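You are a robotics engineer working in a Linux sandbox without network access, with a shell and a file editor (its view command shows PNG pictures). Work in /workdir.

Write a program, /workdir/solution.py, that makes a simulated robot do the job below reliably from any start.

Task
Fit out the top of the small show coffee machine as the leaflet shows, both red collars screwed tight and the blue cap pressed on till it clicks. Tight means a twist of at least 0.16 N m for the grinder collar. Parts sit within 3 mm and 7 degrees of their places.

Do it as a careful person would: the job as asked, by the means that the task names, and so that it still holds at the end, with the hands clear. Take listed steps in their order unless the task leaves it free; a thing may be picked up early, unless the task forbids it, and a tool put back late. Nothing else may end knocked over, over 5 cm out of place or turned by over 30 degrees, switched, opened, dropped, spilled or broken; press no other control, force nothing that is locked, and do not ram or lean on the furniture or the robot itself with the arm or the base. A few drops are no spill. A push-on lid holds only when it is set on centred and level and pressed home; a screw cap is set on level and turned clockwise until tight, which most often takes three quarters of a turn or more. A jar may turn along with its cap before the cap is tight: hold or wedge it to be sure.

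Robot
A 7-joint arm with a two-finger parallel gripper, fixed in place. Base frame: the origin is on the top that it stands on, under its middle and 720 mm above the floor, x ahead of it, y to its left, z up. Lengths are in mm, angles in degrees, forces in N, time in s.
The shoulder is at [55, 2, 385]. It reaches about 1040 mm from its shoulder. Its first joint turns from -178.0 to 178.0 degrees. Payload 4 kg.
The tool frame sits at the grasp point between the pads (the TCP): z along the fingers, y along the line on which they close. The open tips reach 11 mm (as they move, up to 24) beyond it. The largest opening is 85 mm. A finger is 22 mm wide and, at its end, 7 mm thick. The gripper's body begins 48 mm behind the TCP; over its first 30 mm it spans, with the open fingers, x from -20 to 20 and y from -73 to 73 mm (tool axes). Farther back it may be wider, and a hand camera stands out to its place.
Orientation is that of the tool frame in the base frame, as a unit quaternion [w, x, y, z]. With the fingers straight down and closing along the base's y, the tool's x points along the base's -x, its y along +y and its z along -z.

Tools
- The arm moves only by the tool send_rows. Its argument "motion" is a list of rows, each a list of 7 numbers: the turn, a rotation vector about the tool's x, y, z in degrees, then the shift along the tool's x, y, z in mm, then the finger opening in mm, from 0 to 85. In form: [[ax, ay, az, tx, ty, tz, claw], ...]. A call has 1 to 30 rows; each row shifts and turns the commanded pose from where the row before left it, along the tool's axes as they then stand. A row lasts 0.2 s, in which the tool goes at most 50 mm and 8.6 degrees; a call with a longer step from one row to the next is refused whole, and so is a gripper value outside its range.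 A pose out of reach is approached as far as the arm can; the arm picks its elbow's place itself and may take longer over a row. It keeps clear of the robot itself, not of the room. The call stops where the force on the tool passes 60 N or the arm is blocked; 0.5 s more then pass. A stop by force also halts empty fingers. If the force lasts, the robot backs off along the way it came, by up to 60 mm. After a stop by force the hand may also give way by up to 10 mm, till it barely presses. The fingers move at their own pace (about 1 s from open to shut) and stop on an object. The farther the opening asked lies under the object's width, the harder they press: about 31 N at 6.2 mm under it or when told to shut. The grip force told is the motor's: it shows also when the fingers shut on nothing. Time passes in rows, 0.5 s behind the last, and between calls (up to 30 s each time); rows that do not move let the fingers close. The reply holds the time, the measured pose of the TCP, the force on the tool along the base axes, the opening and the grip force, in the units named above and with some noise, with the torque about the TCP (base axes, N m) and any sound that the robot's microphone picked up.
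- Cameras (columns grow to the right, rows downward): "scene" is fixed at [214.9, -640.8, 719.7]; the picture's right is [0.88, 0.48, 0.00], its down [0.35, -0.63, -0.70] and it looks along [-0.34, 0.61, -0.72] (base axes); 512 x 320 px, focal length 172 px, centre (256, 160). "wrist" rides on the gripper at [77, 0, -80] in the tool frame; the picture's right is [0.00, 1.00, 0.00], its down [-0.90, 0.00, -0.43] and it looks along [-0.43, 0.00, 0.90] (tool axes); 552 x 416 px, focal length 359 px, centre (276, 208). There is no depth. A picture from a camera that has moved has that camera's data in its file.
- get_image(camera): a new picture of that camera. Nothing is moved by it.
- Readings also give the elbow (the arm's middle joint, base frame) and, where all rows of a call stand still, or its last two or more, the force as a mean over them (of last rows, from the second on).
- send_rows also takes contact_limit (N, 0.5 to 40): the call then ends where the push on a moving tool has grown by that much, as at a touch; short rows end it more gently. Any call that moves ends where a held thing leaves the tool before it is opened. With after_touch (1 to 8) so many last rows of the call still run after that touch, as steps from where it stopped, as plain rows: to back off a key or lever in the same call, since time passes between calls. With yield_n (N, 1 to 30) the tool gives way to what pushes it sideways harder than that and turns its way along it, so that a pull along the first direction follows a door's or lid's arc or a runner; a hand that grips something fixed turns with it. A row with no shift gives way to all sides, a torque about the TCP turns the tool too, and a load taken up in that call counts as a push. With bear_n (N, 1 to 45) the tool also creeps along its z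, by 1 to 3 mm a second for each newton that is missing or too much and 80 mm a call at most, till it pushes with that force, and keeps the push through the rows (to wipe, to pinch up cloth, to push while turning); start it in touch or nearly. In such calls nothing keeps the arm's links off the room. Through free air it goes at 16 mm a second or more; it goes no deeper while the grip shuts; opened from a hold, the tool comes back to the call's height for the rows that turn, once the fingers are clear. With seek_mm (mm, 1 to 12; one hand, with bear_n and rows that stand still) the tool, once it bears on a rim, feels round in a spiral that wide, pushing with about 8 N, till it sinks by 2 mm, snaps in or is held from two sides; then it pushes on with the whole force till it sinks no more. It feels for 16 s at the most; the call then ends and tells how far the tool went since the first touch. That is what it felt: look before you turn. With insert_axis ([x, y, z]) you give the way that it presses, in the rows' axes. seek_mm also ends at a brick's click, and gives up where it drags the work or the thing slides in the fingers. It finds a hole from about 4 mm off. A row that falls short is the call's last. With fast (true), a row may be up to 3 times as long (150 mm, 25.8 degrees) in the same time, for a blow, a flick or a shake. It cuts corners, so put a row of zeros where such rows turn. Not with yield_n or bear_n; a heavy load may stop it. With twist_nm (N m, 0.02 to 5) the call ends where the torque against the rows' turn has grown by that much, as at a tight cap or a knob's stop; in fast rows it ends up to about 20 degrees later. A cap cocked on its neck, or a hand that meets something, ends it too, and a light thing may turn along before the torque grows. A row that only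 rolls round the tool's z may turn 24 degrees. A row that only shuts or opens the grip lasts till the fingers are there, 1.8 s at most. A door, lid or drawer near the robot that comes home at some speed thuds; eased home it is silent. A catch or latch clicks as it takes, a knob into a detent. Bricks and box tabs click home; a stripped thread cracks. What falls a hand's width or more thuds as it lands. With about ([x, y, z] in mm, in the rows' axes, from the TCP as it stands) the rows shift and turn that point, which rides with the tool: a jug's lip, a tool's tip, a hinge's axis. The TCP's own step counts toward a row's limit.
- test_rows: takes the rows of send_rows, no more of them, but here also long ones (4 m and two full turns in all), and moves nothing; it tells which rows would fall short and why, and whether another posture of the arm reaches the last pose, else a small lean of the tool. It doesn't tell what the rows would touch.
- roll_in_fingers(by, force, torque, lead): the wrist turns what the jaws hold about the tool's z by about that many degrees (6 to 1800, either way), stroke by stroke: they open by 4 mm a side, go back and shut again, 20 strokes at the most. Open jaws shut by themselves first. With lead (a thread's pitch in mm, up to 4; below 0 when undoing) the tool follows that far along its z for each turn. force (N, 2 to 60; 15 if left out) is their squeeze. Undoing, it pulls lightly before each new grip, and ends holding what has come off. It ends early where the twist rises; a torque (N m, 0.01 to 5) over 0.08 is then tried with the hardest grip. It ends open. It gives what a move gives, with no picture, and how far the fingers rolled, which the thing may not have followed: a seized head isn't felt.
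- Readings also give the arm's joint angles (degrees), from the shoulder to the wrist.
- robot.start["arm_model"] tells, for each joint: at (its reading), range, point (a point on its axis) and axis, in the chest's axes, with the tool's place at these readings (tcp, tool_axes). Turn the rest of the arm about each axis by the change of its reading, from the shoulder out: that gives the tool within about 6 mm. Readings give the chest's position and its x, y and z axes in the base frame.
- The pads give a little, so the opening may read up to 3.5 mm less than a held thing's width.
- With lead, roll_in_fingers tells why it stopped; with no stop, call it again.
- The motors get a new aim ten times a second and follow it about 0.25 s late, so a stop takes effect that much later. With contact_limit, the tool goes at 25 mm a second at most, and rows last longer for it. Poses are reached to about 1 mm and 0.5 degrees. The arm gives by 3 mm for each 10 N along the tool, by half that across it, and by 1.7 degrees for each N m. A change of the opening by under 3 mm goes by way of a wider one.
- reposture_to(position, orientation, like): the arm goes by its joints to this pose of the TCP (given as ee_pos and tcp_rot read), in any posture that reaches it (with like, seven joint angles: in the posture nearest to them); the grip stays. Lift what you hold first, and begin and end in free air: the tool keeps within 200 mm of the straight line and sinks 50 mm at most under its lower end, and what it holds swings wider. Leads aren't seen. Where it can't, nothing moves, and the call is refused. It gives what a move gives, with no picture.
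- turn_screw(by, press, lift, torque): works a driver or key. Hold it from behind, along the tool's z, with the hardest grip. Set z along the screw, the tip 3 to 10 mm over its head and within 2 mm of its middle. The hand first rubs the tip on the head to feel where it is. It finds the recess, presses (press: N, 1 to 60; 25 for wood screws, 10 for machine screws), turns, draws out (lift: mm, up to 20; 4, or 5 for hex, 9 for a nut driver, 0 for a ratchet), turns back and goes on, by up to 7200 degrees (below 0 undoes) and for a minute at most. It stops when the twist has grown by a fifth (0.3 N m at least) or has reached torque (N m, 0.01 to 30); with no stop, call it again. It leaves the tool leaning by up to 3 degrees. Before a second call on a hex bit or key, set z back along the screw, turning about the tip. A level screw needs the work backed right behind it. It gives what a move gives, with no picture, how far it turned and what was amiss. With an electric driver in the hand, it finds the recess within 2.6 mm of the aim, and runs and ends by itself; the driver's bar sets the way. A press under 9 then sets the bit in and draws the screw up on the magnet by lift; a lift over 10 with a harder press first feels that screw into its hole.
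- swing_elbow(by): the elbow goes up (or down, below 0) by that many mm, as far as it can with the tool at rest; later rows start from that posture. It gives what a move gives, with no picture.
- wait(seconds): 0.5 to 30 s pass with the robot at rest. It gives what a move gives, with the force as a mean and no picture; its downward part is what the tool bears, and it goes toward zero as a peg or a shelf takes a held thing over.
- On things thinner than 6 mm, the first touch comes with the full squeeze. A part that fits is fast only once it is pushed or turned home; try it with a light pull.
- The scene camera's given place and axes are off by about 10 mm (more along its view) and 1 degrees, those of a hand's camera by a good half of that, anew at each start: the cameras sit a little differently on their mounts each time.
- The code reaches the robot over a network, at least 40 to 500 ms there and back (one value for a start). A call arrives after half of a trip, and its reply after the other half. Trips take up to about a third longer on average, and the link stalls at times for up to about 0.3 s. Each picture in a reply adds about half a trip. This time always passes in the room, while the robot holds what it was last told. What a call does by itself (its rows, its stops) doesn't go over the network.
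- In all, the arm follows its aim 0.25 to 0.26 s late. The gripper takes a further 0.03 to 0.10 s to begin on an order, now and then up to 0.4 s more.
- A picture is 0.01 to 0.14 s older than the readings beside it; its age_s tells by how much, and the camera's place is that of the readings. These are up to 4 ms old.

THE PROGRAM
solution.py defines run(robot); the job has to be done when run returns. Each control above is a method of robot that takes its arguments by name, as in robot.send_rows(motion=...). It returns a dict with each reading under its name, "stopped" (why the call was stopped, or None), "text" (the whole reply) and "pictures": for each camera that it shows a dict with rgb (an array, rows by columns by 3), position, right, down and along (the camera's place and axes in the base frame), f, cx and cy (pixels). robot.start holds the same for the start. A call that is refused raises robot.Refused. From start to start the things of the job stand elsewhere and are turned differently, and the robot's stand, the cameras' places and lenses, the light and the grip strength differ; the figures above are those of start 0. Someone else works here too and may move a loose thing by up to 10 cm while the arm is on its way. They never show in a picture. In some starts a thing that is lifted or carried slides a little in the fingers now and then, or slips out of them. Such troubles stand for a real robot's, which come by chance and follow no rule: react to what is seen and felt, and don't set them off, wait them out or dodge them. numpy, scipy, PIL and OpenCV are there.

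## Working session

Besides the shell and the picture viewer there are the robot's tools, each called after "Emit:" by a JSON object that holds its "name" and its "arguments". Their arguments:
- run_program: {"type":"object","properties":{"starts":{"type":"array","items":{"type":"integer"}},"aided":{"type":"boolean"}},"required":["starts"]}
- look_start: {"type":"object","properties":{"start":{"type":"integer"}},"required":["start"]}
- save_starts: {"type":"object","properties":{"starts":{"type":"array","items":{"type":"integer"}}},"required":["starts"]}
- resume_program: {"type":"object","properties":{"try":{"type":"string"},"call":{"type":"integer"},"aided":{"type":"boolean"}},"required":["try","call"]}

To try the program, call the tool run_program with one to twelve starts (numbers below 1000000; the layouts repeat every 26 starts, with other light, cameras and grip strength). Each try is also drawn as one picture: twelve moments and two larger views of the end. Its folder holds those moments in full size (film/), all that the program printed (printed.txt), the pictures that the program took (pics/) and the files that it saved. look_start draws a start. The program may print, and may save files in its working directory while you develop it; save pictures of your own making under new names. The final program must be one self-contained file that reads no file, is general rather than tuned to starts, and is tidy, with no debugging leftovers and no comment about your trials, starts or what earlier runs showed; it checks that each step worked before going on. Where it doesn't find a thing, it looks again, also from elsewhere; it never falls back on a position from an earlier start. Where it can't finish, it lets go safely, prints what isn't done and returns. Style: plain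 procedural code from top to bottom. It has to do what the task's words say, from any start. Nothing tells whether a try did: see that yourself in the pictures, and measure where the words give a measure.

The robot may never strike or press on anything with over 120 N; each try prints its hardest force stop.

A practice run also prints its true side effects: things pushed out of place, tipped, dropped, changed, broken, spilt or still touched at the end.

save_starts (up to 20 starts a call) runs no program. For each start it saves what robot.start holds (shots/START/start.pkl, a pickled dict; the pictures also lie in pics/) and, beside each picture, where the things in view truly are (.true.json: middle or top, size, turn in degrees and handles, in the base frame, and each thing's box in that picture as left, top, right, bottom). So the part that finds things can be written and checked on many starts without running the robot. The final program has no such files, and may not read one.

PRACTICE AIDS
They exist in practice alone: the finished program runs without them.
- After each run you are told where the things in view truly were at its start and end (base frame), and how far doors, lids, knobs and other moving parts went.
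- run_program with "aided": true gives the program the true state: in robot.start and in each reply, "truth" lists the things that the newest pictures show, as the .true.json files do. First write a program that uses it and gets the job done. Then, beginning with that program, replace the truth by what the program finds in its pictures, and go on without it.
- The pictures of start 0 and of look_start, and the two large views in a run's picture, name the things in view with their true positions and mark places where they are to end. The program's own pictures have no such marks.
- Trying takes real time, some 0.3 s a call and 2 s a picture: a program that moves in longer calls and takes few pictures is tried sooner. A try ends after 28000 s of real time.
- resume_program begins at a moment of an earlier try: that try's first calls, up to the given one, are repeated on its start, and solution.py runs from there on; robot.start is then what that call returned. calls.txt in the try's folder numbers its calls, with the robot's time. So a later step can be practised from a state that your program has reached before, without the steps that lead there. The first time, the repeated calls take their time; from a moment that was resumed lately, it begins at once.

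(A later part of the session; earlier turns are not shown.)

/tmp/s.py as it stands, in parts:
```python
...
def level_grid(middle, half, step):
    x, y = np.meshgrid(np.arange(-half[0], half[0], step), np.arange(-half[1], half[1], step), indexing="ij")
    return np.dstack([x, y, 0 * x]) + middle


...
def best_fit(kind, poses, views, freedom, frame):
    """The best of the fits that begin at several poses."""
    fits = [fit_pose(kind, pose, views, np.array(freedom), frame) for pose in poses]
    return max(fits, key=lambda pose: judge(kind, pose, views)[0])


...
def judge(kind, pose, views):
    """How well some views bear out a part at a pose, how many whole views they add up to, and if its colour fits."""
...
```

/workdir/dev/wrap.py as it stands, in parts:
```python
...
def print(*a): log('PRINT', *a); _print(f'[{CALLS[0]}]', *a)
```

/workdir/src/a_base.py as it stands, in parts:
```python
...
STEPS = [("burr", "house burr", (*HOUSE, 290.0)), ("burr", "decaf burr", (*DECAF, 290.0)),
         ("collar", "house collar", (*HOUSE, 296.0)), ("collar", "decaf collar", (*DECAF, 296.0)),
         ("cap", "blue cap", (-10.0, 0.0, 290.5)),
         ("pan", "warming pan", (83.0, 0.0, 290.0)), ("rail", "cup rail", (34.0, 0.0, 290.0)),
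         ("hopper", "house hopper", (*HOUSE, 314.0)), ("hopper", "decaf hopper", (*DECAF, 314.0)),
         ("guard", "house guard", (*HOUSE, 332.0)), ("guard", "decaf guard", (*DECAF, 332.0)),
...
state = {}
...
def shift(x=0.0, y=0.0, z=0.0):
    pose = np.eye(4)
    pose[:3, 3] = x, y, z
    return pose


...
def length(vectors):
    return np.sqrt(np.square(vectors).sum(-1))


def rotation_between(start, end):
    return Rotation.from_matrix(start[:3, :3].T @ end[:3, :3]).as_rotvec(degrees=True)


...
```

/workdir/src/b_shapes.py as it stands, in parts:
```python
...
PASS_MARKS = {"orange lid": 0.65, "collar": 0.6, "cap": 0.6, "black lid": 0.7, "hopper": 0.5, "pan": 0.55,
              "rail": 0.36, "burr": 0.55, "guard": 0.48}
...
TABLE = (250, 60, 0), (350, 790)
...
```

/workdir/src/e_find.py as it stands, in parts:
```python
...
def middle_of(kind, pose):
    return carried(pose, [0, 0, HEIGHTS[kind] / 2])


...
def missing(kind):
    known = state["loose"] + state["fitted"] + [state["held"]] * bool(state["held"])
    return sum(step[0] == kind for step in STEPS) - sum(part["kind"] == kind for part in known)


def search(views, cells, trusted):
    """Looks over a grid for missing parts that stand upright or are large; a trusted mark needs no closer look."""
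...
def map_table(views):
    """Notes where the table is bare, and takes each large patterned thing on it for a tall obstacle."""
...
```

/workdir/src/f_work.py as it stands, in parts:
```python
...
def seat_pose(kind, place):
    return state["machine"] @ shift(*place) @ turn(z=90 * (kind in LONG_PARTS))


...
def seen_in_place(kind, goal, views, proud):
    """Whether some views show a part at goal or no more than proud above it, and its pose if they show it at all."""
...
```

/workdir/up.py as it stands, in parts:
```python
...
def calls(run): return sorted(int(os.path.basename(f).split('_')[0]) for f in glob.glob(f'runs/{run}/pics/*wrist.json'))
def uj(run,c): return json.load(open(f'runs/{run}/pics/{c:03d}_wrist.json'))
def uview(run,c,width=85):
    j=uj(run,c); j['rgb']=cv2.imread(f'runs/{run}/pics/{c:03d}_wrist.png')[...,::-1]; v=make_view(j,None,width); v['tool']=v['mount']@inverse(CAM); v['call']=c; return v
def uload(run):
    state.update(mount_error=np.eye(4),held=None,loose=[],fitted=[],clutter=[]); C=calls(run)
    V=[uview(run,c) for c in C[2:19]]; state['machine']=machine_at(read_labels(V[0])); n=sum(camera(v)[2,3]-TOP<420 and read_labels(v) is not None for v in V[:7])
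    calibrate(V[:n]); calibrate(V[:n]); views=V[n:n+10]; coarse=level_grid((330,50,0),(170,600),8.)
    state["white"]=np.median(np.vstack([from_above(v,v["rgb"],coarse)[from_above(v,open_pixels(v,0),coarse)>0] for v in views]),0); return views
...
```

View /workdir/pics/a.png

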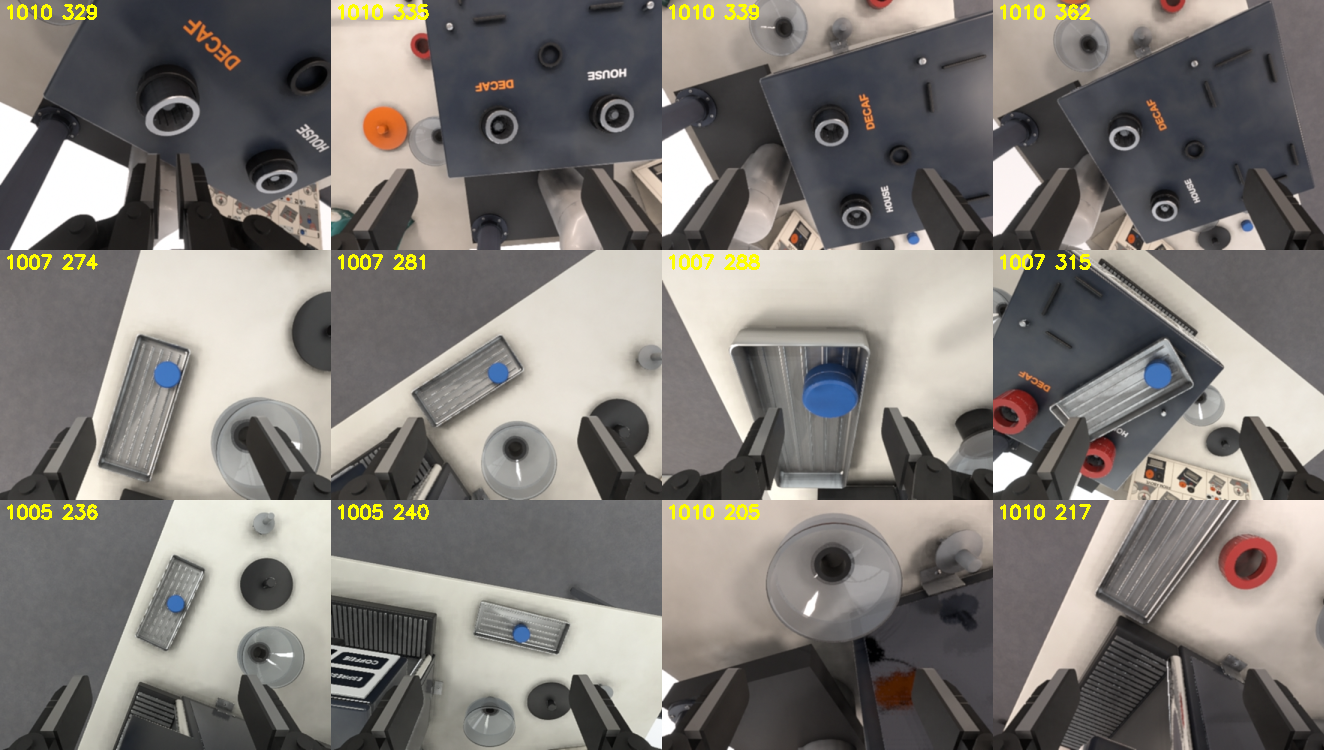

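```bash
cd /workdir && export OMP_NUM_THREADS=1 OPENBLAS_NUM_THREADS=1 && cat > t_x.py <<'E'
from up import *
r='038_start1010'; sv=uload(r); print(state['machine'][:3,3]); g=seat_pose('burr',STEPS[1][2]); V=[uview(r,335),uview(r,339)]
ok,p=seen_in_place('burr',g,V,0); print(ok,middle_of('burr',p),rotation_between(g,p),judge('burr',p,V))
p=best_fit('burr',[p],V,(2,2,4,6,6,0),shift(*middle_of('burr',p))); print(middle_of('burr',p),rotation_between(g,p),judge('burr',p,V))
map_table(sv); cells=level_grid(*TABLE,2.); search(sv,cells,1.15); map_table(sv); search(sv,cells,1.15)
print([(p['kind'],p['pose'][:2,3].astype(int).tolist(),round(float(p['mark']),2),round(float(p['looks']),1)) for p in state['loose']],[k for k in PASS_MARKS if missing(k)])
for r,k,i in(('038_start1006','rail',6),('038_start1011','pan',5)):
    uload(r); g=seat_pose(k,STEPS[i][2]); mid=middle_of(k,g); print(r,state['machine'][:3,3],rotation_between(np.eye(4),state['machine'])); prev=[]
    for c in calls(r):
        j=uj(r,c); d=mid-j['position']
        if length(np.cross(d,j['along']))<6:
            v=uview(r,c); prev=[u for u in prev if c-u['call']<12]+[v]; ok,p=seen_in_place(k,g,prev,0)
            print(c,len(prev),ok,p is not None and (middle_of(k,p)-mid,rotation_between(g,p),judge(k,p,prev)[:2]))
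E
python3 t_x.py
```

```text
[327.    49.92   0.  ]
False [237.83 123.35 315.93] [ 1.45  0.53 -0.  ] (np.float64(0.5273095133918808), np.float64(2.0), np.True_)
[237.75 123.26 315.61] [ 3.29  1.72 -0.01] (np.float64(0.5513024316012066), np.float64(2.0), np.True_)
[('orange lid', [204, 426], 1.48, 3.6), ('collar', [392, -241], 1.65, 3.1), ('collar', [397, 287], 1.63, 2.7), ('cap', [369, -446], 1.75, 4.0), ('black lid', [247, -459], 1.34, 4.0), ('hopper', [247, -273], 1.55, 2.7), ('hopper', [171, 278], 1.48, 1.9), ('pan', [484, -204], 1.51, 2.6), ('burr', [424, 475], 1.47, 4.6), ('burr', [459, -438], 1.23, 4.0), ('guard', [478, -360], 1.4, 5.0), ('guard', [300, 241], 1.19, 2.2)] ['rail']
038_start1006 [327.33 -50.9    0.  ] [ 0.    0.   -0.24]
323 1 False (array([-0.32, -2.15,  9.35]), array([ 1.49, -0.93, -0.68]), (np.float64(0.37695185210475146), np.float64(0.38932616465624403)))
365 1 False (array([ 0.19, -0.54,  3.29]), array([0.23, 0.94, 0.03]), (np.float64(0.6032017544337704), np.float64(1.0)))
369 2 False (array([ 0.22, -0.71,  4.53]), array([0.27, 0.42, 0.01]), (np.float64(0.6061947447752256), np.float64(2.0)))
374 3 True (array([ 0.2 , -0.58,  1.83]), array([-0.02,  0.19, -0.06]), (np.float64(0.5826529757587274), np.float64(3.0)))
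386 1 False (array([-0.07, -0.73,  7.66]), array([ 0.93, -1.49, -0.07]), (np.float64(0.5526751818086223), np.float64(0.3942671714440238)))
449 1 False (array([-0.18, -0.21,  3.48]), array([0.28, 0.88, 0.21]), (np.float64(0.6143116956433482), np.float64(1.0)))
453 2 False (array([-0.16, -0.24,  3.14]), array([0.52, 0.69, 0.22]), (np.float64(0.614545572079054), np.float64(2.0)))
458 3 False (array([-0.12, -0.23,  2.7 ]), array([0.38, 0.65, 0.17]), (np.float64(0.5966120891598349), np.float64(3.0)))
471 1 False (array([-1.08,  4.47, -0.82]), array([ 3.59, -0.34, -0.49]), (np.float64(0.45439254883171804), np.float64(0.4177065993941336)))
505 1 False (array([-0.1 ,  0.64,  3.79]), array([0.16, 0.84, 0.08]), (np.float64(0.6252118798429169), np.float64(1.0)))
509 2 True (array([-0.1 ,  0.64,  0.03]), array([0.34, 0.13, 0.1 ]), (np.float64(0.6298414748953778), np.float64(2.0)))
038_start1011 [326.82  50.12   0.  ] [0.   0.   0.09]
267 1 False (array([-0.98, -0.27, -4.71]), array([ 1.18, -1.17, -0.25]), (np.float64(0.5449222306701067), np.float64(0.890461378585515)))
277 2 True (array([-0.64,  0.56, -3.45]), array([ 1.26, -1.39, -0.2 ]), (np.float64(0.6609592493179329), np.float64(1.8891647477001925)))
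281 2 False (array([-0.38, -0.33,  2.82]), array([ 1.46, -0.62, -0.17]), (np.float64(0.8516631453829839), np.float64(2.0)))
285 3 False (array([-0.28, -0.37,  3.07]), array([ 1.18, -0.41, -0.13]), (np.float64(0.7880084421762219), np.float64(3.0)))
312 1 True (array([-0.18, -1.65,  1.08]), array([-0.89,  0.05,  0.03]), (np.float64(0.8171020822640289), np.float64(1.0)))
```

```bash
cd /workdir && ls && wc -l src/*.py && cat src/a_base.py src/b_shapes.py
```

```text
__pycache__
ba0.py
ba1.py
bak
cal.pkl
cand.pkl
carve.py
data.py
dev
e1.py
ed.py
ev.sh
g.py
inv.pkl
layouts.pkl
lg.sh
lst.py
lst2.py
meas.py
meas2.py
meas3.py
mk.sh
mkres.py
ov.py
pics
runs
seat.pkl
sheet.py
shots
solution.py
src
start0
t_117.py
t_128.py
t_129.py
t_cal.py
t_chk.py
t_cl.py
t_diag.py
t_drag.py
t_drops.py
t_elb.py
t_find.py
t_g.py
t_g2.py
t_head.py
t_hold.py
t_inv.py
t_inv2.py
t_l20.py
t_l3.py
t_loc.py
t_map.py
t_odd.py
t_ov.py
t_pl.py
t_plan.py
t_r2.py
t_rail.py
t_rep.py
t_rib.py
t_right.py
t_rz.py
t_seat.py
t_seat2.py
t_seat3.py
t_seat4.py
t_tries.py
t_x.py
up.py
vw.py
x52.npy
   90 src/a_base.py
  185 src/b_shapes.py
  149 src/c_see.py
  257 src/d_move.py
  421 src/e_find.py
  509 src/f_work.py
 1611 total
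"""Fits out the top of the show coffee machine in the order of its leaflet.

The hand camera finds the machine by the two words on its top, and the parts by their outlines.
Each part is picked up, measured in the fingers, felt into its seat and looked at there.
A part that has been moved or has slipped is looked for, and stood up again if it has fallen over.

Lengths are in mm and angles in degrees. A pose is a 4 x 4 matrix in the base frame.
A part's own frame has its origin in the middle of its foot and z along its axis.
"""
from contextlib import suppress
from itertools import islice

import cv2
import numpy as np
from scipy.optimize import least_squares
from scipy.spatial.transform import Rotation

# The arm and the hand.
SHOULDER = np.array([60.0, 0.0, 385.0])
UPPER_ARM, FOREARM, HAND, WRIST_OFFSET = 420.8, 314.3, 309.5, 24.6
JOINT_LIMITS = np.array([150.0, 120.0, 170.0, 141.0, 165.0, 113.0, 165.0])
CAMERA_PLACE = np.array([77.0, 0.0, -80.0])
CAMERA_AXIS = np.array([-0.4305, 0.0, 0.9026])

# The machine, in a frame on the table under the middle of its top, x toward its front.
TOP = 290.0
LABELS = np.array([[-39.9, -71.45, TOP + 0.4], [-40.05, 70.7, TOP + 0.4]])
HOUSE, DECAF = (-90.0, -72.0), (-90.0, 72.0)

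# The leaflet's steps: the part, what it is called, and where the middle of its foot belongs.
STEPS = [("burr", "house burr", (*HOUSE, 290.0)), ("burr", "decaf burr", (*DECAF, 290.0)),
         ("collar", "house collar", (*HOUSE, 296.0)), ("collar", "decaf collar", (*DECAF, 296.0)),
         ("cap", "blue cap", (-10.0, 0.0, 290.5)),
         ("pan", "warming pan", (83.0, 0.0, 290.0)), ("rail", "cup rail", (34.0, 0.0, 290.0)),
         ("hopper", "house hopper", (*HOUSE, 314.0)), ("hopper", "decaf hopper", (*DECAF, 314.0)),
         ("guard", "house guard", (*HOUSE, 332.0)), ("guard", "decaf guard", (*DECAF, 332.0)),
         ("black lid", "house lid", (*HOUSE, 393.0)), ("orange lid", "decaf lid", (*DECAF, 393.0))]

# The robot, its latest readings and all that is known of the scene.
state = {}


# ---------------------------------------------------------------- geometry

def shift(x=0.0, y=0.0, z=0.0):
    pose = np.eye(4)
    pose[:3, 3] = x, y, z
    return pose


def turn(x=0.0, y=0.0, z=0.0):
    pose = np.eye(4)
    pose[:3, :3] = cv2.Rodrigues(np.radians([x, y, z], dtype=float))[0]
    return pose


def inverse(pose):
    return np.linalg.inv(pose)


def carried(pose, points):
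    return np.asarray(points) @ pose[:3, :3].T + pose[:3, 3]


def length(vectors):
    return np.sqrt(np.square(vectors).sum(-1))


def rotation_between(start, end):
    return Rotation.from_matrix(start[:3, :3].T @ end[:3, :3]).as_rotvec(degrees=True)


def line(start, end, step, angle):
    """Evenly spaced poses on the straight way from start (left out) to end."""
    spin, way = rotation_between(start, end), end[:3, 3] - start[:3, 3]
    count = int(max(length(way) / step, length(spin) / angle)) + 1
    return [shift(*way * k / count) @ start @ turn(*spin * k / count) for k in range(1, count + 1)]


def hand_pose(place, heading, lean=0.0):
    """Fingers down at place, the camera toward heading, the wrist leaning away from it."""
    return shift(*place) @ turn(z=heading) @ turn(x=180) @ turn(y=lean)


def viewpoint(target, far, heading, lean):
    return hand_pose(target, heading, lean) @ shift(*-(CAMERA_PLACE + far * CAMERA_AXIS))


def bearing(place):
    return np.degrees(np.arctan2(place[1] - SHOULDER[1], place[0] - SHOULDER[0]))


# ---------------------------------------------------------------- shapes

def tube(low, high, outer, inner=-np.inf, frame=np.eye(4), half=(0.0, 0.0), weight=1):
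    """An upright solid between two heights and two distances from a rectangle, which is mostly a point.

    Its weight tells how much its edges count in a picture.
    """
    return dict(low=low, high=high, outer=outer, inner=inner, frame=frame, half=np.array(half), weight=weight)


def box(x, y, z):
    return tube(*z, 0.0, frame=shift(np.mean(x), np.mean(y)), half=(np.ptp(x) / 2, np.ptp(y) / 2))


def placed(solids, pose):
    return [dict(solid, frame=pose @ solid["frame"]) for solid in solids]


def distance(solids, points):
    """How far each point is from the nearest solid; below zero inside it."""
    nearest = np.full(points.shape[:-1], np.inf)
    for solid in solids:
        x, y, z = np.moveaxis(carried(inverse(solid["frame"]), points), -1, 0)
        radius = corner_distance(np.abs(x) - solid["half"][0], np.abs(y) - solid["half"][1])
        nearest = np.minimum(nearest, corner_distance(np.maximum(radius - solid["outer"], solid["inner"] - radius),
                                                      np.maximum(solid["low"] - z, z - solid["high"])))
    return nearest


def corner_distance(a, b):
    return np.where(np.minimum(a, b) > 0, np.sqrt(a * a + b * b), np.maximum(a, b))


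def ring(solid, radius, height, step):
    """Evenly spaced points round a solid, and the direction of the ring at each."""
    angles = np.radians(np.arange(0.5, 361))
    spokes = np.c_[np.cos(angles), np.sin(angles)]
    corners = np.sign(spokes) * solid["half"] + radius * spokes
    way = np.r_[0, np.cumsum(length(np.diff(corners, axis=0)))]
    stops = np.linspace(0, way[-1], max(8, int(way[-1] / step)), endpoint=False)
    here, ahead = (carried(solid["frame"], np.c_[np.interp(at, way, corners[:, 0]), np.interp(at, way, corners[:, 1]),
                                                 0 * at + height]) for at in (stops, stops + 0.01))
    return here, (ahead - here) / 0.01


def skin(solid, step):
    """Points all over the sides of a solid."""
    heights = np.linspace(solid["low"], solid["high"], int((solid["high"] - solid["low"]) / step) + 2)
    corners = carried(solid["frame"], [[x, y, 0] for x in (-1, 1) for y in (-1, 1)] * np.r_[solid["half"], 0])
    round_it = np.vstack([ring(solid, solid["outer"], 0, step)[0], corners])
    return (round_it + heights[:, None, None] * solid["frame"][:3, 2]).reshape(-1, 3)


def flanks(solid, eye, step):
    """Points on the two lines where a round solid's side turns away from the eye, and their direction."""
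    x, y, _ = carried(inverse(solid["frame"]), eye)
    heights = np.arange(solid["low"] + step / 2, solid["high"] - step / 2, step)
    if solid["half"].any() or np.hypot(x, y) < 2 * solid["outer"]:
        heights = []
    spread = np.arccos(solid["outer"] / max(np.hypot(x, y), solid["outer"], 1))
    points = [(solid["outer"] * np.cos(angle), solid["outer"] * np.sin(angle), height)
              for angle in np.arctan2(y, x) + np.array([-spread, spread]) for height in heights]
    return carried(solid["frame"], np.reshape(points, (-1, 3))), np.tile(solid["frame"][:3, 2], (len(points), 1))


def outline(solids, eye, step):
    """The edges that an eye sees of some solids, as points and directions; walls without thickness are clear."""
    sharp = [(solid, step / solid["weight"]) for solid in solids if solid["weight"]]
    pieces = [ring(solid, radius, height, fine) for solid, fine in sharp for radius in {solid["outer"], solid["inner"]}
              for height in {solid["low"], solid["high"]} if radius >= 0]
    points, directions = map(np.vstack, zip(*pieces, *(flanks(solid, eye, fine) for solid, fine in sharp)))
    rays = (eye - points) / length(eye - points)[:, None]
    seen = distance(solids, points + np.arange(0.0, 60.0, 1.2)[:, None, None] * rays).min(0) > -0.15
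    return points[seen], directions[seen]


def tip_reach(width):
    """How far the fingertips reach beyond the TCP at an opening."""
    return np.sqrt(57.15 ** 2 - (width / 2 - 5.4) ** 2) - 32.85


def finger_solids(width):
    gap, tip = width / 2, tip_reach(width)
    links = [(11, gap, gap + 8, tip - 12, tip), (11, gap, gap + 13, tip - 38, tip - 12),
             (15, gap, gap + 25, tip - 52, tip - 38), (20, 0, 64 + width * 9 / 85, -95, tip - 52)]
    return [box((-half, half), (side * near, side * far), (back, front))
            for half, near, far, back, front in links for side in (-1, 1)]


# ---------------------------------------------------------------- the parts and their surroundings

# The edges that each part shows in a picture.
RAIL_END = 118
LID = [tube(7, 10, 58.2), tube(12, 29.5, 11)]
SHAPES = {
    "burr": [tube(0, 24, 19.6, 14.8)],
    "collar": [tube(0, 31.7, 28.9, 25), tube(26, 32, 28.6, 17)],
    "cap": [tube(0, 17.5, 18.8, 15.5), tube(15, 17.8, 17, weight=0)],
    "pan": [tube(20, 20, 3, 1.6, half=(97, 37))]
    + [tube(3, 3, 1.5, frame=shift(y=rib), half=(88.5, 0)) for rib in range(-28, 29, 14)],
    "rail": [tube(-110, 110, 5.65, frame=shift(z=52) @ turn(y=90))]
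    + [tube(0, 13, 13, frame=shift(x=end), weight=3) for end in (-RAIL_END, RAIL_END)]
    + [tube(18, 44, 6, frame=shift(x=end)) for end in (-RAIL_END, RAIL_END)],
    "hopper": [tube(0, 18, 16, 13.7), tube(18, 26, 20, 13.7), tube(26, 26, 24), tube(54, 85.5, 58, 58)],
    "guard": [tube(22, 24, 22.9), tube(27.5, 55.5, 7), tube(0, 28, 12.5, weight=0)],
    "black lid": LID,
    "orange lid": LID,
}
# The room that each part takes up.
BODIES = dict(SHAPES, pan=[tube(0, 2, 5, half=(95, 35)), tube(0, 20, 5, 2, half=(95, 35))],
              hopper=[tube(0, 25, 20), tube(25, 39, 38, 22), tube(39, 53, 56, 40), tube(53, 86, 58, 55)])
HEIGHTS = {"burr": 24, "collar": 32, "cap": 19, "pan": 20, "rail": 58, "hopper": 86, "guard": 56,
           "black lid": 30, "orange lid": 30}
RADII = {"burr": 20, "collar": 29, "cap": 19, "pan": 105, "rail": 131, "hopper": 58, "guard": 23,
         "black lid": 58, "orange lid": 58}
LONG_PARTS = ("pan", "rail")
UNCOVERED = ("pan", "rail", "black lid", "orange lid")

# The machine's body, and on it the two necks, the chute and the edge of its top.
MACHINE = [box((-160, 57), (-148, 148), (0, TOP)), box((57, 150), (-148, 148), (186, TOP)),
           box((57, 158), (-148, 148), (0, 41)), box((57, 125), (-135, 135), (41, 186)),
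           box((-63, -21), (-170, 170), (0, 8)), box((-63, -21), (-151, 151), (0, 26))]
FITTINGS = [tube(TOP, 304, 24.4, 20.6, shift(-90, y)) for y in (-72, 72)] + [
    tube(TOP, 298, 14.3, 11.2, shift(-10)), tube(TOP - 1.5, TOP - 1.5, 2, frame=shift(-6), half=(152, 146))]
# The robot's own stand, the room, and the hand behind its fingers (in the tool frame).
STAND = [box((-90, 120), (-128, 214), (69, 100)), tube(0, 69, 105), tube(100, 300, 48, frame=shift(x=60)),
         tube(100, 900, 30, frame=shift(-56, 170)), box((-75, 30), (118, 222), (795, 900))]
TABLE_TOP = [tube(-99, 0, 2000)]
WALL = [box((-900, -195), (-2000, 2000), (0, 2000))]
HAND_SOLIDS = [box((-38, 38), (-43, 43), (-142, -78)), box((38, 95), (-19, 19), (-116, -76)),
               box((-54, -38), (-22, 22), (-124, -82)), box((-40, 77), (-47, 47), (-172, -138)),
               tube(-260, -172, 46), tube(-340, -260, 58)]

# Bounds on red over green, blue over green and brightness, all relative to the table.
COLOURS = {"orange lid": ((1.35, 0.0, 0.2), (9.0, 0.72, 2.0)), "collar": ((1.5, 0.75, 0.08), (9.0, 1.3, 0.8)),
           "cap": ((0.0, 1.3, 0.1), (0.8, 9.0, 1.2)), "black lid": ((0.8, 0.8, 0.0), (1.2, 1.25, 0.7))}
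GREY = ((0.8, 0.8, 0.1), (1.25, 1.25, 2.0))
# For parts whose empty seats have like edges: radius and height of a circle on them, and bounds on its brightness.
FACES = {"burr": (17.2, 24, 0.42, 9.0), "black lid": (42, 11, 0.0, 0.36)}
# How well the edges in a picture must agree with a part's outline.
PASS_MARKS = {"orange lid": 0.65, "collar": 0.6, "cap": 0.6, "black lid": 0.7, "hopper": 0.5, "pan": 0.55,
              "rail": 0.36, "burr": 0.55, "guard": 0.48}
# Shifts from which the fit of a part with many parallel edges is begun again.
SECOND_GUESSES = {"pan": [(0, 3), (0, 13)], "rail": [(5, 0), (2, 5), (-2, 5)]}
# The rims, as radius and height, on which a tilted part can touch the table, and the tilts at which to look for it.
RIMS = {"pan": [(40, 0), (40, 20)], "rail": [(13, 0), (13, 14), (6, 54)], "hopper": [(16, 0), (56.5, 54), (58, 86)],
        "guard": [(9, 0), (23, 23), (7, 56)], "black lid": [(54, 0), (58, 8), (11, 30)],
        "orange lid": [(54, 0), (58, 8), (11, 30)]}
AT_REST = dict({kind: [0] for kind in SHAPES}, burr=[0, 90], collar=[0, 90, 180], cap=[0, 90, 180],
               rail=[0, 101], hopper=[0, 53, 180], guard=[0, 57, 72, 116])
ANY_TILT = dict({kind: range(15, 180, 15) for kind in SHAPES}, burr=range(15, 90, 15), pan=[12])
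# Spots round the machine's foot, and the middle and half size of the area that is searched.
NOOKS = [(-185, -130, 0), (-60, -170, 0), (100, -165, 0), (185, 0, 0), (100, 165, 0), (-60, 170, 0), (-185, 130, 0)]
TABLE = (250, 60, 0), (350, 790)

# Width in the fingers and, in the part's frame, the lowest height for the fingertips
# and the height at which the pads' middle line crosses the part.
GRIPS = {"burr": (39.6, 9, 19), "collar": (57.7, 9, 21), "cap": (37.8, 3, 12), "pan": (80, 3, 14), "rail": (12, 0, 52),
         "hopper": (4, 66, 82), "guard": (14, 37, 48), "black lid": (22, 15, 25), "orange lid": (22, 15, 25)}
# Further holds, for standing a fallen part up again: the height at which the pads cross it, and the hand's lean.
RIGHTING = {"burr": [(16, 50), (15, 62), (14, 74), (13, 86), (11, 100)],
            "collar": [(20, 50), (18, 62), (17, 74), (17, 86), (14, 100), (10, 135), (10, 150), (10, 168)],
            "cap": [(13, 50), (13, 62), (12, 74), (11, 86), (8, 100), (5, 135), (5, 150), (5, 165)],
            "guard": [(41, 58), (41, 66), (41, 74), (44, 84), (46, 94), (48, 105), (50, 116), (52, 124)],
            "hopper": [(5, 98), (7, 110), (8, 130), (8, 142), (8, 155), (8, 168)],
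            "rail": [(13, 52), (13, 62), (13, 72), (12, 80), (8, 90), (7, 100), (7, 115)]}
RIGHTING_WIDTHS = {"hopper": 33, "rail": 26}
# How high above its place a part first meets its seat, and how near to it it has to come in the fingers.
SEATING = {"burr": (14, 8), "collar": (9, 7.5), "cap": (8, 3), "pan": (6, 2), "rail": (11, 2), "hopper": (14, 3),
           "guard": (10, 2.5), "black lid": (7, 2), "orange lid": (7, 2)}
# How far a part stands proud of its place until it is screwed or pressed down.
PROUD = {"collar": 6.5, "cap": 2.0}
# How far a held part may have shifted along and turned about the tool's axes.
PLAY = {"pan": (0, 0.5, 5, 0, 2, 2), "rail": (0, 0.3, 0, 0, 0, 2), "hopper": (3, 1, 5, 1, 1, 2)}
USUAL_PLAY = (3, 0.2, 5, 0, 0.7, 0)

STANDOFF = 90  # from where the fingers go straight in to grip
HOVER = 60  # from where a held part goes straight down
CROSSING = 535  # the height at which the tool clears the fitted machine
FLATTEST = 66  # how far the hand can lean close to the table
LYING = 50  # a part that is let go at a greater tilt ends on its side
TIGHT = 0.3  # N m
STILL = [0] * 6
```

```bash
cd /workdir && cat src/c_see.py src/d_move.py
```

```text
# ---------------------------------------------------------------- pictures

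def make_view(picture, tool, width):
    mount = shift(*picture["position"])
    mount[:3, :3] = np.c_[picture["right"], picture["down"], picture["along"]]
    lens = np.array([[picture["f"], 0, picture["cx"] - 0.5], [0, picture["f"], picture["cy"] - 0.5], [0, 0, 1]])
    rgb = np.asarray(picture["rgb"], np.float32)
    return {"rgb": rgb, "edges": edge_field(rgb), "mount": mount, "lens": lens, "tool": tool, "width": width,
            "masks": {}}


def camera(view):
    return view["mount"] @ state["mount_error"]


def pixels(view, points):
    rays = carried(inverse(camera(view)), points) @ view["lens"].T
    return rays[..., :2] / np.maximum(rays[..., 2:], 1.0)


def from_above(view, image, cells):
    """An image of the view as it falls on a level grid of points."""
    rows, columns = cells.shape[:2]
    grid = np.c_[cells[0, 1] - cells[0, 0], cells[1, 0] - cells[0, 0], cells[0, 0]]
    warp = view["lens"] @ inverse(camera(view))[:3] @ np.vstack([grid, [0, 0, 1]])
    return cv2.warpPerspective(image, warp, (columns, rows), flags=cv2.INTER_LINEAR | cv2.WARP_INVERSE_MAP)


def level_grid(middle, half, step):
    x, y = np.meshgrid(np.arange(-half[0], half[0], step), np.arange(-half[1], half[1], step), indexing="ij")
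    return np.dstack([x, y, 0 * x]) + middle


def paint_hull(mask, view, points, value):
    points = points[carried(inverse(camera(view)), points)[:, 2] > 5]
    if len(points) > 2:
        cv2.fillConvexPoly(mask, cv2.convexHull(pixels(view, points).round().astype(np.int32)), value)


def open_pixels(view, height):
    """Marks where neither the fingers nor the machine nor the robot's stand hide things at a height."""
    height = 8 * round(height / 8)
    if height not in view["masks"]:
        mask = np.zeros(view["rgb"].shape[:2], np.uint8)
        mask[1:-1, 1:-1] = 1
        fixed = [dict(solid, low=max(solid["low"], height))
                 for solid in placed(MACHINE, state["machine"]) + STAND if solid["high"] > height + 4]
        for solid in fixed + placed(finger_solids(view["width"]), view["tool"]):
            paint_hull(mask, view, skin(solid, 25), 0)
        view["masks"][height] = cv2.erode(mask, np.ones((5, 5)))
    return view["masks"][height]


def sample(image, places):
    return cv2.remap(image, np.float32(places).reshape(len(places), -1, 2), None, cv2.INTER_LINEAR)


def edge_field(rgb):
    """For each pixel, twice the angle of the edge there as a complex number that is large at sharp edges."""
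    smooth = cv2.GaussianBlur(np.sqrt(rgb), (0, 0), 0.7)
    x, y = cv2.Sobel(smooth, -1, 1, 0), cv2.Sobel(smooth, -1, 0, 1)
    xx, yy, xy = (cv2.GaussianBlur(cv2.transform(product, np.ones((1, 3))), (0, 0), 0.7)
                  for product in (x * x, y * y, x * y))
    scale = 0.7 * (xx + yy) + 0.3 * cv2.blur(xx + yy, (7, 7)) + 2.0
    return (xx - yy + 2j * xy) / scale


def trace_edges(view, solids, pose, reach):
    """Pairs points of a model's outline with the best edges of the picture within reach (mm) of them."""
    eye = carried(inverse(pose), camera(view)[:3, 3])
    zoom = view["lens"][0, 0] / length(eye)
    points, directions = outline(solids, eye, max(2.0, 3.0 / zoom))
    at = pixels(view, carried(pose, points))
    along = pixels(view, carried(pose, points + directions)) - at
    along /= length(along)[:, None] + 1e-9
    across = along[:, ::-1] * [1, -1]
    steps = int(4 * max(reach * zoom, 1.5))
    offsets = np.arange(-steps - 4, steps + 5) / 4
    places = at[:, None] + offsets[:, None] * across[:, None]
    profile = np.mean([sample(view["rgb"], places + slide * along[:, None]) for slide in (-1.5, 0, 1.5)], 0)
    slope = length(profile[:, 6:] - profile[:, :-6])
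    peaks = slope[:, 1:-1] * (slope[:, 1:-1] >= np.maximum(slope[:, 2:], slope[:, :-2]))
    merit = peaks / (peaks + 15) * np.exp(-0.7 * (4 * offsets[4:-4] / steps) ** 2)
    found = at + offsets[4:-4][merit.argmax(1), None] * across
    column, row = np.clip(found.round().astype(int), 0, np.array(view["rgb"].shape[1::-1]) - 1).T
    agreement = (view["edges"][row, column] * (across @ [1, -1j]) ** 2).real * (merit.max(1) > 0.1)
    seen = open_pixels(view, carried(pose, points)[:, 2].mean())[row, column] > 0
    return points[seen], found[seen], across[seen], agreement[seen], seen.mean()


def edge_misfit(views, traces, pose):
    return np.concatenate([((pixels(view, carried(pose, points)) - found) * across).sum(1) * np.clip(agreement, 0, 0.8)
                           for view, (points, found, across, agreement, _) in zip(views, traces)])


def nudged(pose, frame, change):
    """Pose after a shift and a turn that are given in the axes and about the origin of frame."""
    return frame @ shift(*change[:3]) @ turn(*change[3:]) @ inverse(frame) @ pose


def fit_pose(kind, pose, views, freedom, frame):
    """Lays a part's outline onto the edges in some views; freedom is its likely error in each of six ways."""
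    change = np.zeros(6)
    for reach in (3.5, 2.0, 1.2):
        moved = nudged(pose, frame, change * freedom)
        traces = [trace_edges(view, SHAPES[kind], moved, reach) for view in views]
        change = least_squares(lambda x: np.r_[edge_misfit(views, traces, nudged(pose, frame, x * freedom)),
                                               np.tile(x / 6, 36)], change, loss="cauchy", f_scale=0.7, max_nfev=8).x
    return nudged(pose, frame, change * freedom)


def best_fit(kind, poses, views, freedom, frame):
    """The best of the fits that begin at several poses."""
    fits = [fit_pose(kind, pose, views, np.array(freedom), frame) for pose in poses]
    return max(fits, key=lambda pose: judge(kind, pose, views)[0])


def crosswise(kind, directions):
    """Splits an outline into two groups; for a round part by direction, so that a mere line can't match both."""
    doubled = (directions @ [1, 1j]) ** 2
    return np.arange(len(doubled)) % 2 if kind in LONG_PARTS else ((doubled * doubled.sum().conjugate()).real < 0) * 1


def judge(kind, pose, views):
    """How well some views bear out a part at a pose, how many whole views they add up to, and if its colour fits."""
    marks, shares, colours = [], [], []
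    for view in views:
        points, _, across, agreement, share = trace_edges(view, SHAPES[kind], pose, 1.2)
        if share > 0.1:
            inside = np.zeros(view["rgb"].shape[:2], np.uint8)
            paint_hull(inside, view, carried(pose, points), 1)
            colours.append(np.median(view["rgb"][inside > 0], 0))
            groups = crosswise(kind, across)
            marks.append(min((np.bincount(groups, agreement) + agreement.mean()) / (np.bincount(groups) + 1)))
            shares.append(share ** 2)
    if not marks:
        return 0.0, 0.0, False
    red, green, blue = np.average(colours, 0, shares) / state["white"] + 1e-6
    colour, (low, high) = np.array([red / green, blue / green, green]), COLOURS.get(kind, GREY)
    return np.average(marks, 0, shares), sum(shares), (colour > low).all() and (colour < high).all()


def shades(view, middle, radius):
    """The brightness, relative to the table, at those of 36 points on a level circle that a view shows."""
    angles = np.radians(np.arange(0, 360, 10))
    places = pixels(view, middle + radius * np.c_[np.cos(angles), np.sin(angles), 0 * angles])
    return sample(view["rgb"], places)[sample(open_pixels(view, middle[2]), places) > 0].max(1) / state["white"].max()


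# ---------------------------------------------------------------- the arm and what it must keep clear of

def postures(poses):
    """Joint angles, elbow and wrist for each tool pose with the elbow up, and whether it is reached."""
    poses = np.asarray(poses)
    wrist = poses[:, :3, 3] - HAND * poses[:, :3, 2]
    span = wrist - SHOULDER
    out = np.sqrt(np.maximum(length(span[:, :2]) ** 2 - WRIST_OFFSET ** 2, 1))
    reach = np.clip(np.hypot(out, span[:, 2]), 150, UPPER_ARM + FOREARM - 1)
    pan = np.arctan2(span[:, 1], span[:, 0]) + np.arctan2(WRIST_OFFSET, out)
    bend = np.arccos((reach ** 2 - UPPER_ARM ** 2 - FOREARM ** 2) / (2 * UPPER_ARM * FOREARM))
    dip = np.arctan2(out, span[:, 2]) - np.arctan2(FOREARM * np.sin(bend), UPPER_ARM + FOREARM * np.cos(bend))
    elbow = SHOULDER + Rotation.from_euler("ZY", np.c_[pan, dip]).apply([0, -18, UPPER_ARM])
    rest = Rotation.from_euler("ZY", np.c_[pan, dip + bend]).inv().as_matrix() @ poses[:, :3, :3]
    side = np.where((rest[:, 0, 2] < 0) & (np.abs(rest[:, 1, 2]) < 0.07), -1, 1)
    roll = np.where(np.abs(rest[:, 1, 2]) < 0.07, 0, np.arctan2(rest[:, 1, 2], rest[:, 0, 2]))
    twist = np.arctan2(rest[:, 1, 0] - rest[:, 0, 1], -rest[:, 0, 0] - rest[:, 1, 1])
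    joints = np.degrees(np.c_[pan, dip, 0 * pan, bend, -roll, side * np.arccos(np.clip(rest[:, 2, 2], -1, 1)),
                              twist + roll])
    reached = (np.abs(joints) < JOINT_LIMITS).all(1) & (joints[:, 3] > 20) & (out > 110)
    return joints, elbow, wrist, reached


def obstacles(*but):
    parts = [part for part in state["loose"] + state["fitted"] if not any(part is other for other in but)]
    return placed(MACHINE + FITTINGS[:3], state["machine"]) + STAND + WALL + state["clutter"] + bodies(parts)


def gaps(solids, poses, points):
    """For each tool pose, the least distance from some points that ride on the tool to the solids."""
    cloud = points @ poses[:, :3, :3].transpose(0, 2, 1) + poses[:, None, :3, 3]
    middles, spread = cloud.mean(1), length(points - points.mean(0)).max()
    least = np.full(len(poses), 40.0)
    for solid in solids:
        near = distance([solid], middles) < spread + least
        if near.any():
            least[near] = np.minimum(least[near], distance([solid], cloud[near]).min(1))
    return least


def clearances(poses, solids, opening):
    """For each tool pose, the room left round the fingers and round the rest of the arm."""
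    poses = np.asarray(poses)
    _, elbow, wrist, reached = postures(poses)
    share = np.linspace(0, 1, 12)[:, None, None]
    upper_arm = distance(solids, SHOULDER + (0.15 + 0.85 * share) * (elbow - SHOULDER)).min(0) - 80
    forearm = distance(solids, elbow + share * (wrist - elbow)).min(0) - 62
    links = finger_solids(opening)
    tips = np.vstack([skin(solid, 7) for solid in links[:4]])
    knuckles = np.vstack([skin(solid, 16) for solid in links[4:]])
    hand = np.vstack([skin(solid, 20) for solid in HAND_SOLIDS])
    fingers, rest = np.full((2, len(poses)), -99.0)
    reached &= gaps(TABLE_TOP, poses, tips) > 1
    fingers[reached] = gaps(solids, poses[reached], tips)
    rest[reached] = np.minimum(gaps(solids + TABLE_TOP, poses[reached], knuckles) - 1,
                               gaps(solids + TABLE_TOP, poses[reached], hand) - 5)
    return fingers, np.minimum(rest, np.minimum(upper_arm, forearm))


def room(poses, solids, opening, load=None):
    """For each tool pose, the least room left round the arm and round a load, given as points in the tool frame."""
    least = np.minimum(*clearances(poses, solids, opening))
    return least if load is None else np.minimum(least, gaps(solids + TABLE_TOP, np.asarray(poses), load))


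def polar(pose):
    """A tool pose as the wrist's bearing, distance and height, and the hand's two tilts and twist."""
    wrist = pose[:3, 3] - HAND * pose[:3, 2]
    hand = turn(z=-bearing(wrist)) @ pose @ turn(x=180)
    axis = np.cross([0, 0, 1], hand[:3, 2])
    tilt = axis * np.degrees(np.arctan2(length(axis), hand[2, 2])) / (length(axis) + 1e-12)
    twist = rotation_between(turn(*tilt), hand)[2]
    return np.array([bearing(wrist), length((wrist - SHOULDER)[:2]), wrist[2], *tilt[:2], twist])


def from_polar(values):
    pan, out, height, tilt_x, tilt_y, twist = values
    wrist = shift(*SHOULDER[:2]) @ turn(z=pan) @ shift(out, 0, height)
    return wrist @ turn(tilt_x, tilt_y) @ turn(z=twist) @ turn(x=180) @ shift(z=HAND)


def swing(*poses):
    """Closely spaced poses that swing round the robot from each pose to the next; the first is left out."""
    path = []
    for start, end in zip(map(polar, poses), map(polar, poses[1:])):
        change = np.abs(end - start)
        tilt = length(change[3:5])
        way = np.radians(change[0]) * (max(start[1], end[1]) + 100) + length(change[1:3]) + np.radians(tilt) * HAND
        count = int(max(way / 35, (change[0] + tilt + change[5]) / 7)) + 1
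        path += [from_polar(values) for values in np.linspace(start, end, count + 1)[1:]]
    return path


def climb(pose, *scene):
    """A clear way from pose up to where the upright hand can cross the machine, or None."""
    path = [pose]
    for _ in range(25):
        here = polar(path[-1])
        summit = from_polar([min(here[0], 55), np.clip(here[1], 300, 480), CROSSING + HAND, 0, 0, here[5]])
        rest = swing(path[-1], summit)
        if room(rest, *scene).min() > 20:
            return path + rest
        upright = -here[3:5] / max(length(here[3:5]), 6)
        steps = np.array([(np.degrees(side / here[1]), out, up, *upright * straighten, 0) for side in (0, -15, 15)
                          for out in (0, -20, 20) for up in (30, 8) for straighten in (0, 3, 6)])
        poses = [from_polar(here + step) for step in steps]
        left = room(poses, *scene)
        best = np.argmax(np.minimum(left, 25) + np.abs(steps) @ [-0.1, -0.02, 0.2, 0.1, 0.1, 0])
        if left[best] < 2:
            return None
        path += swing(path[-1], poses[best])
    return None


def setting():
    """What the arm must keep clear of, how wide its fingers are and the points of what they hold."""
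    held = state["held"]
    load = body_points(held["kind"], inverse(held["hold"])) if held else None
    return obstacles(), max(state["claw"], state["reply"]["width"]), load


def route(goal):
    """A clear way from where the tool is to goal, no higher than it needs to be; or None."""
    scene = setting()
    margin = np.clip(room([state["tool"], goal], *scene).min() - 3, 1, 20)
    if room(swing(state["tool"], goal), *scene).min() > margin:
        return swing(state["tool"], goal)
    up, down = climb(state["tool"], *scene), climb(goal, *scene)
    for height in (250, 350, 440, 1000) if up and down else ():
        ascent, descent = ([way[0]] + [pose for pose in way[1:] if pose[2, 3] < height] for way in (up, down))
        across = swing(ascent[-1], descent[-1])
        if room(across, *scene).min() > (25 if height < CROSSING else 5):
            return ascent[1:] + across + descent[-2::-1]
    return None


# ---------------------------------------------------------------- moving

def note(reply):
    """Keeps a reply's readings, and notices when the held part has gone."""
    w, x, y, z = reply["tcp_rot"]
    state["tool"] = shift(*reply["ee_pos"])
    state["tool"][:3, :3] = Rotation.from_quat([x, y, z, w]).as_matrix()
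    state["aim"], state["reply"] = state["tool"], reply
    state["sounds"] += str(reply.get("heard", ""))
    held = state["held"]
    if held and ("left the tool" in str(reply["stopped"]) or reply["width"] < max(0.8, held["width"] - 6)):
        state.update(held=None, lost_at=state["tool"][:3, 3])
        raise RuntimeError(f"the {held['kind']} slipped out of the fingers")
    return reply


def send(rows, **options):
    """Sends rows, and keeps track of the commanded pose, which is steadier than the measured one."""
    start = aim = state["aim"]
    for row in rows:
        aim = aim @ shift(*row[3:]) @ turn(*row[:3])
    motion = [[float(value) for value in row] + [float(state["claw"])] for row in rows]
    reply = note(state["robot"].send_rows(motion=motion, **options))
    way, left = (aim - start)[:3, 3], (aim - state["tool"])[:3, 3]
    if reply["stopped"]:
        left = (left - way * (left @ way) / (way @ way + 1e-9)) * ("contact_limit" in options)
    if length(left) < 1.2:
        state["aim"] = shift(*0.7 * left) @ state["tool"]
    return reply


def set_fingers(opening):
    state["claw"] = opening
    return send([STILL])["width"]


def follow(poses, **options):
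    """Takes the tool through closely spaced poses; tells whether nothing stopped it."""
    while poses:
        poses = line(state["aim"], poses[0], 45, 8) + poses[1:]
        rows = [[*rotation_between(a, b), *(inverse(a) @ b)[:3, 3]] for a, b in zip([state["aim"]] + poses, poses[:30])]
        if send(rows, **options)["stopped"]:
            return False
        poses = poses[30:]
    return True


def move(pose, step=10.0, **options):
    return follow(line(state["aim"], pose, step, 7.0), **options)


def rise(height):
    move(shift(z=height) @ state["aim"])


def reposture(pose):
    """Goes to pose by the joints and ends with the elbow up."""
    x, y, z, w = Rotation.from_matrix(pose[:3, :3]).as_quat().tolist()
    try:
        reply = state["robot"].reposture_to(position=pose[:3, 3].tolist(), orientation=[w, x, y, z],
                                            like=postures([pose])[0][0].tolist())
    except state["robot"].Refused:
        return False
    return not note(reply)["stopped"]


def travel(path):
    """Follows a way, and puts the arm back into the posture it was planned for whenever the elbow strays."""
    for stretch in np.array_split(path, len(path) // 11 + 1):
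        arrived = follow(list(stretch))
        if not arrived and "robot's body" in state["reply"]["stopped"]:
            rest = stretch[length(stretch[:, :3, 3] - state["tool"][:3, 3]).argmin():]
            arrived = reposture(rest[0]) and follow(list(rest))
        if not arrived:
            raise RuntimeError(f"the arm was stopped on its way ({state['reply']['stopped']})")
        joints, elbow, _, _ = postures(stretch[-1:])
        reply = state["reply"]
        astray = length(elbow - reply["elbow"]) > 40 or np.abs(joints - reply["joint angles"]).max() > 30
        if astray and room(stretch[-1:], *setting())[0] > 15:
            reposture(stretch[-1])


def go_to(pose):
    path = route(pose)
    if not path:
        raise RuntimeError("no clear way was found")
    travel(path)


def take_view():
    picture = state["robot"].get_image(camera="wrist")["pictures"]["wrist"]
    return make_view(picture, state["tool"], state["reply"]["width"])


def look_at(place, far, aside=0, slant=0, earlier=()):
    """Adds to earlier views one of a place, from a new spot as near the asked viewpoint as gives a free sight."""
    place = np.asarray(place, float)
    choices = np.array([(swerve, lean, more) for swerve in range(-140, 141, 20)
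                        for lean in (45, 35, 25, 15, 5, -5, -15) for more in (0, 70, -70)])
    poses = np.array([viewpoint(place, far + more, bearing(place) + swerve, lean) for swerve, lean, more in choices])
    eyes = poses[:, :3, :3] @ CAMERA_PLACE + poses[:, :3, 3]
    share = np.linspace(0.1, 1, 20)[:, None]
    rays = place + share[..., None] * (eyes - place)
    free = distance(placed(MACHINE, state["machine"]) + STAND, rays) / (0.3 + share)
    merit = np.minimum(free.min(0), 60) - np.abs(choices - [aside, 25 - slant, 0]) @ [0.1, 0.2, 0.1]
    for view in earlier:
        merit += 0.3 * np.minimum(length(eyes - camera(view)[:3, 3]), 100)
    merit[~postures(poses)[3]] = -np.inf
    state["claw"], poses = 85, poses[np.argsort(-merit)[:90]]
    for pose in poses[room(poses, obstacles(), 85) > 15]:
        path = route(pose)
        if path:
            travel(path)
            return [*earlier, take_view()]
    return list(earlier)


def look_twice(place, far):
    return look_at(place, far, 35, 20, look_at(place, far, -35))
```

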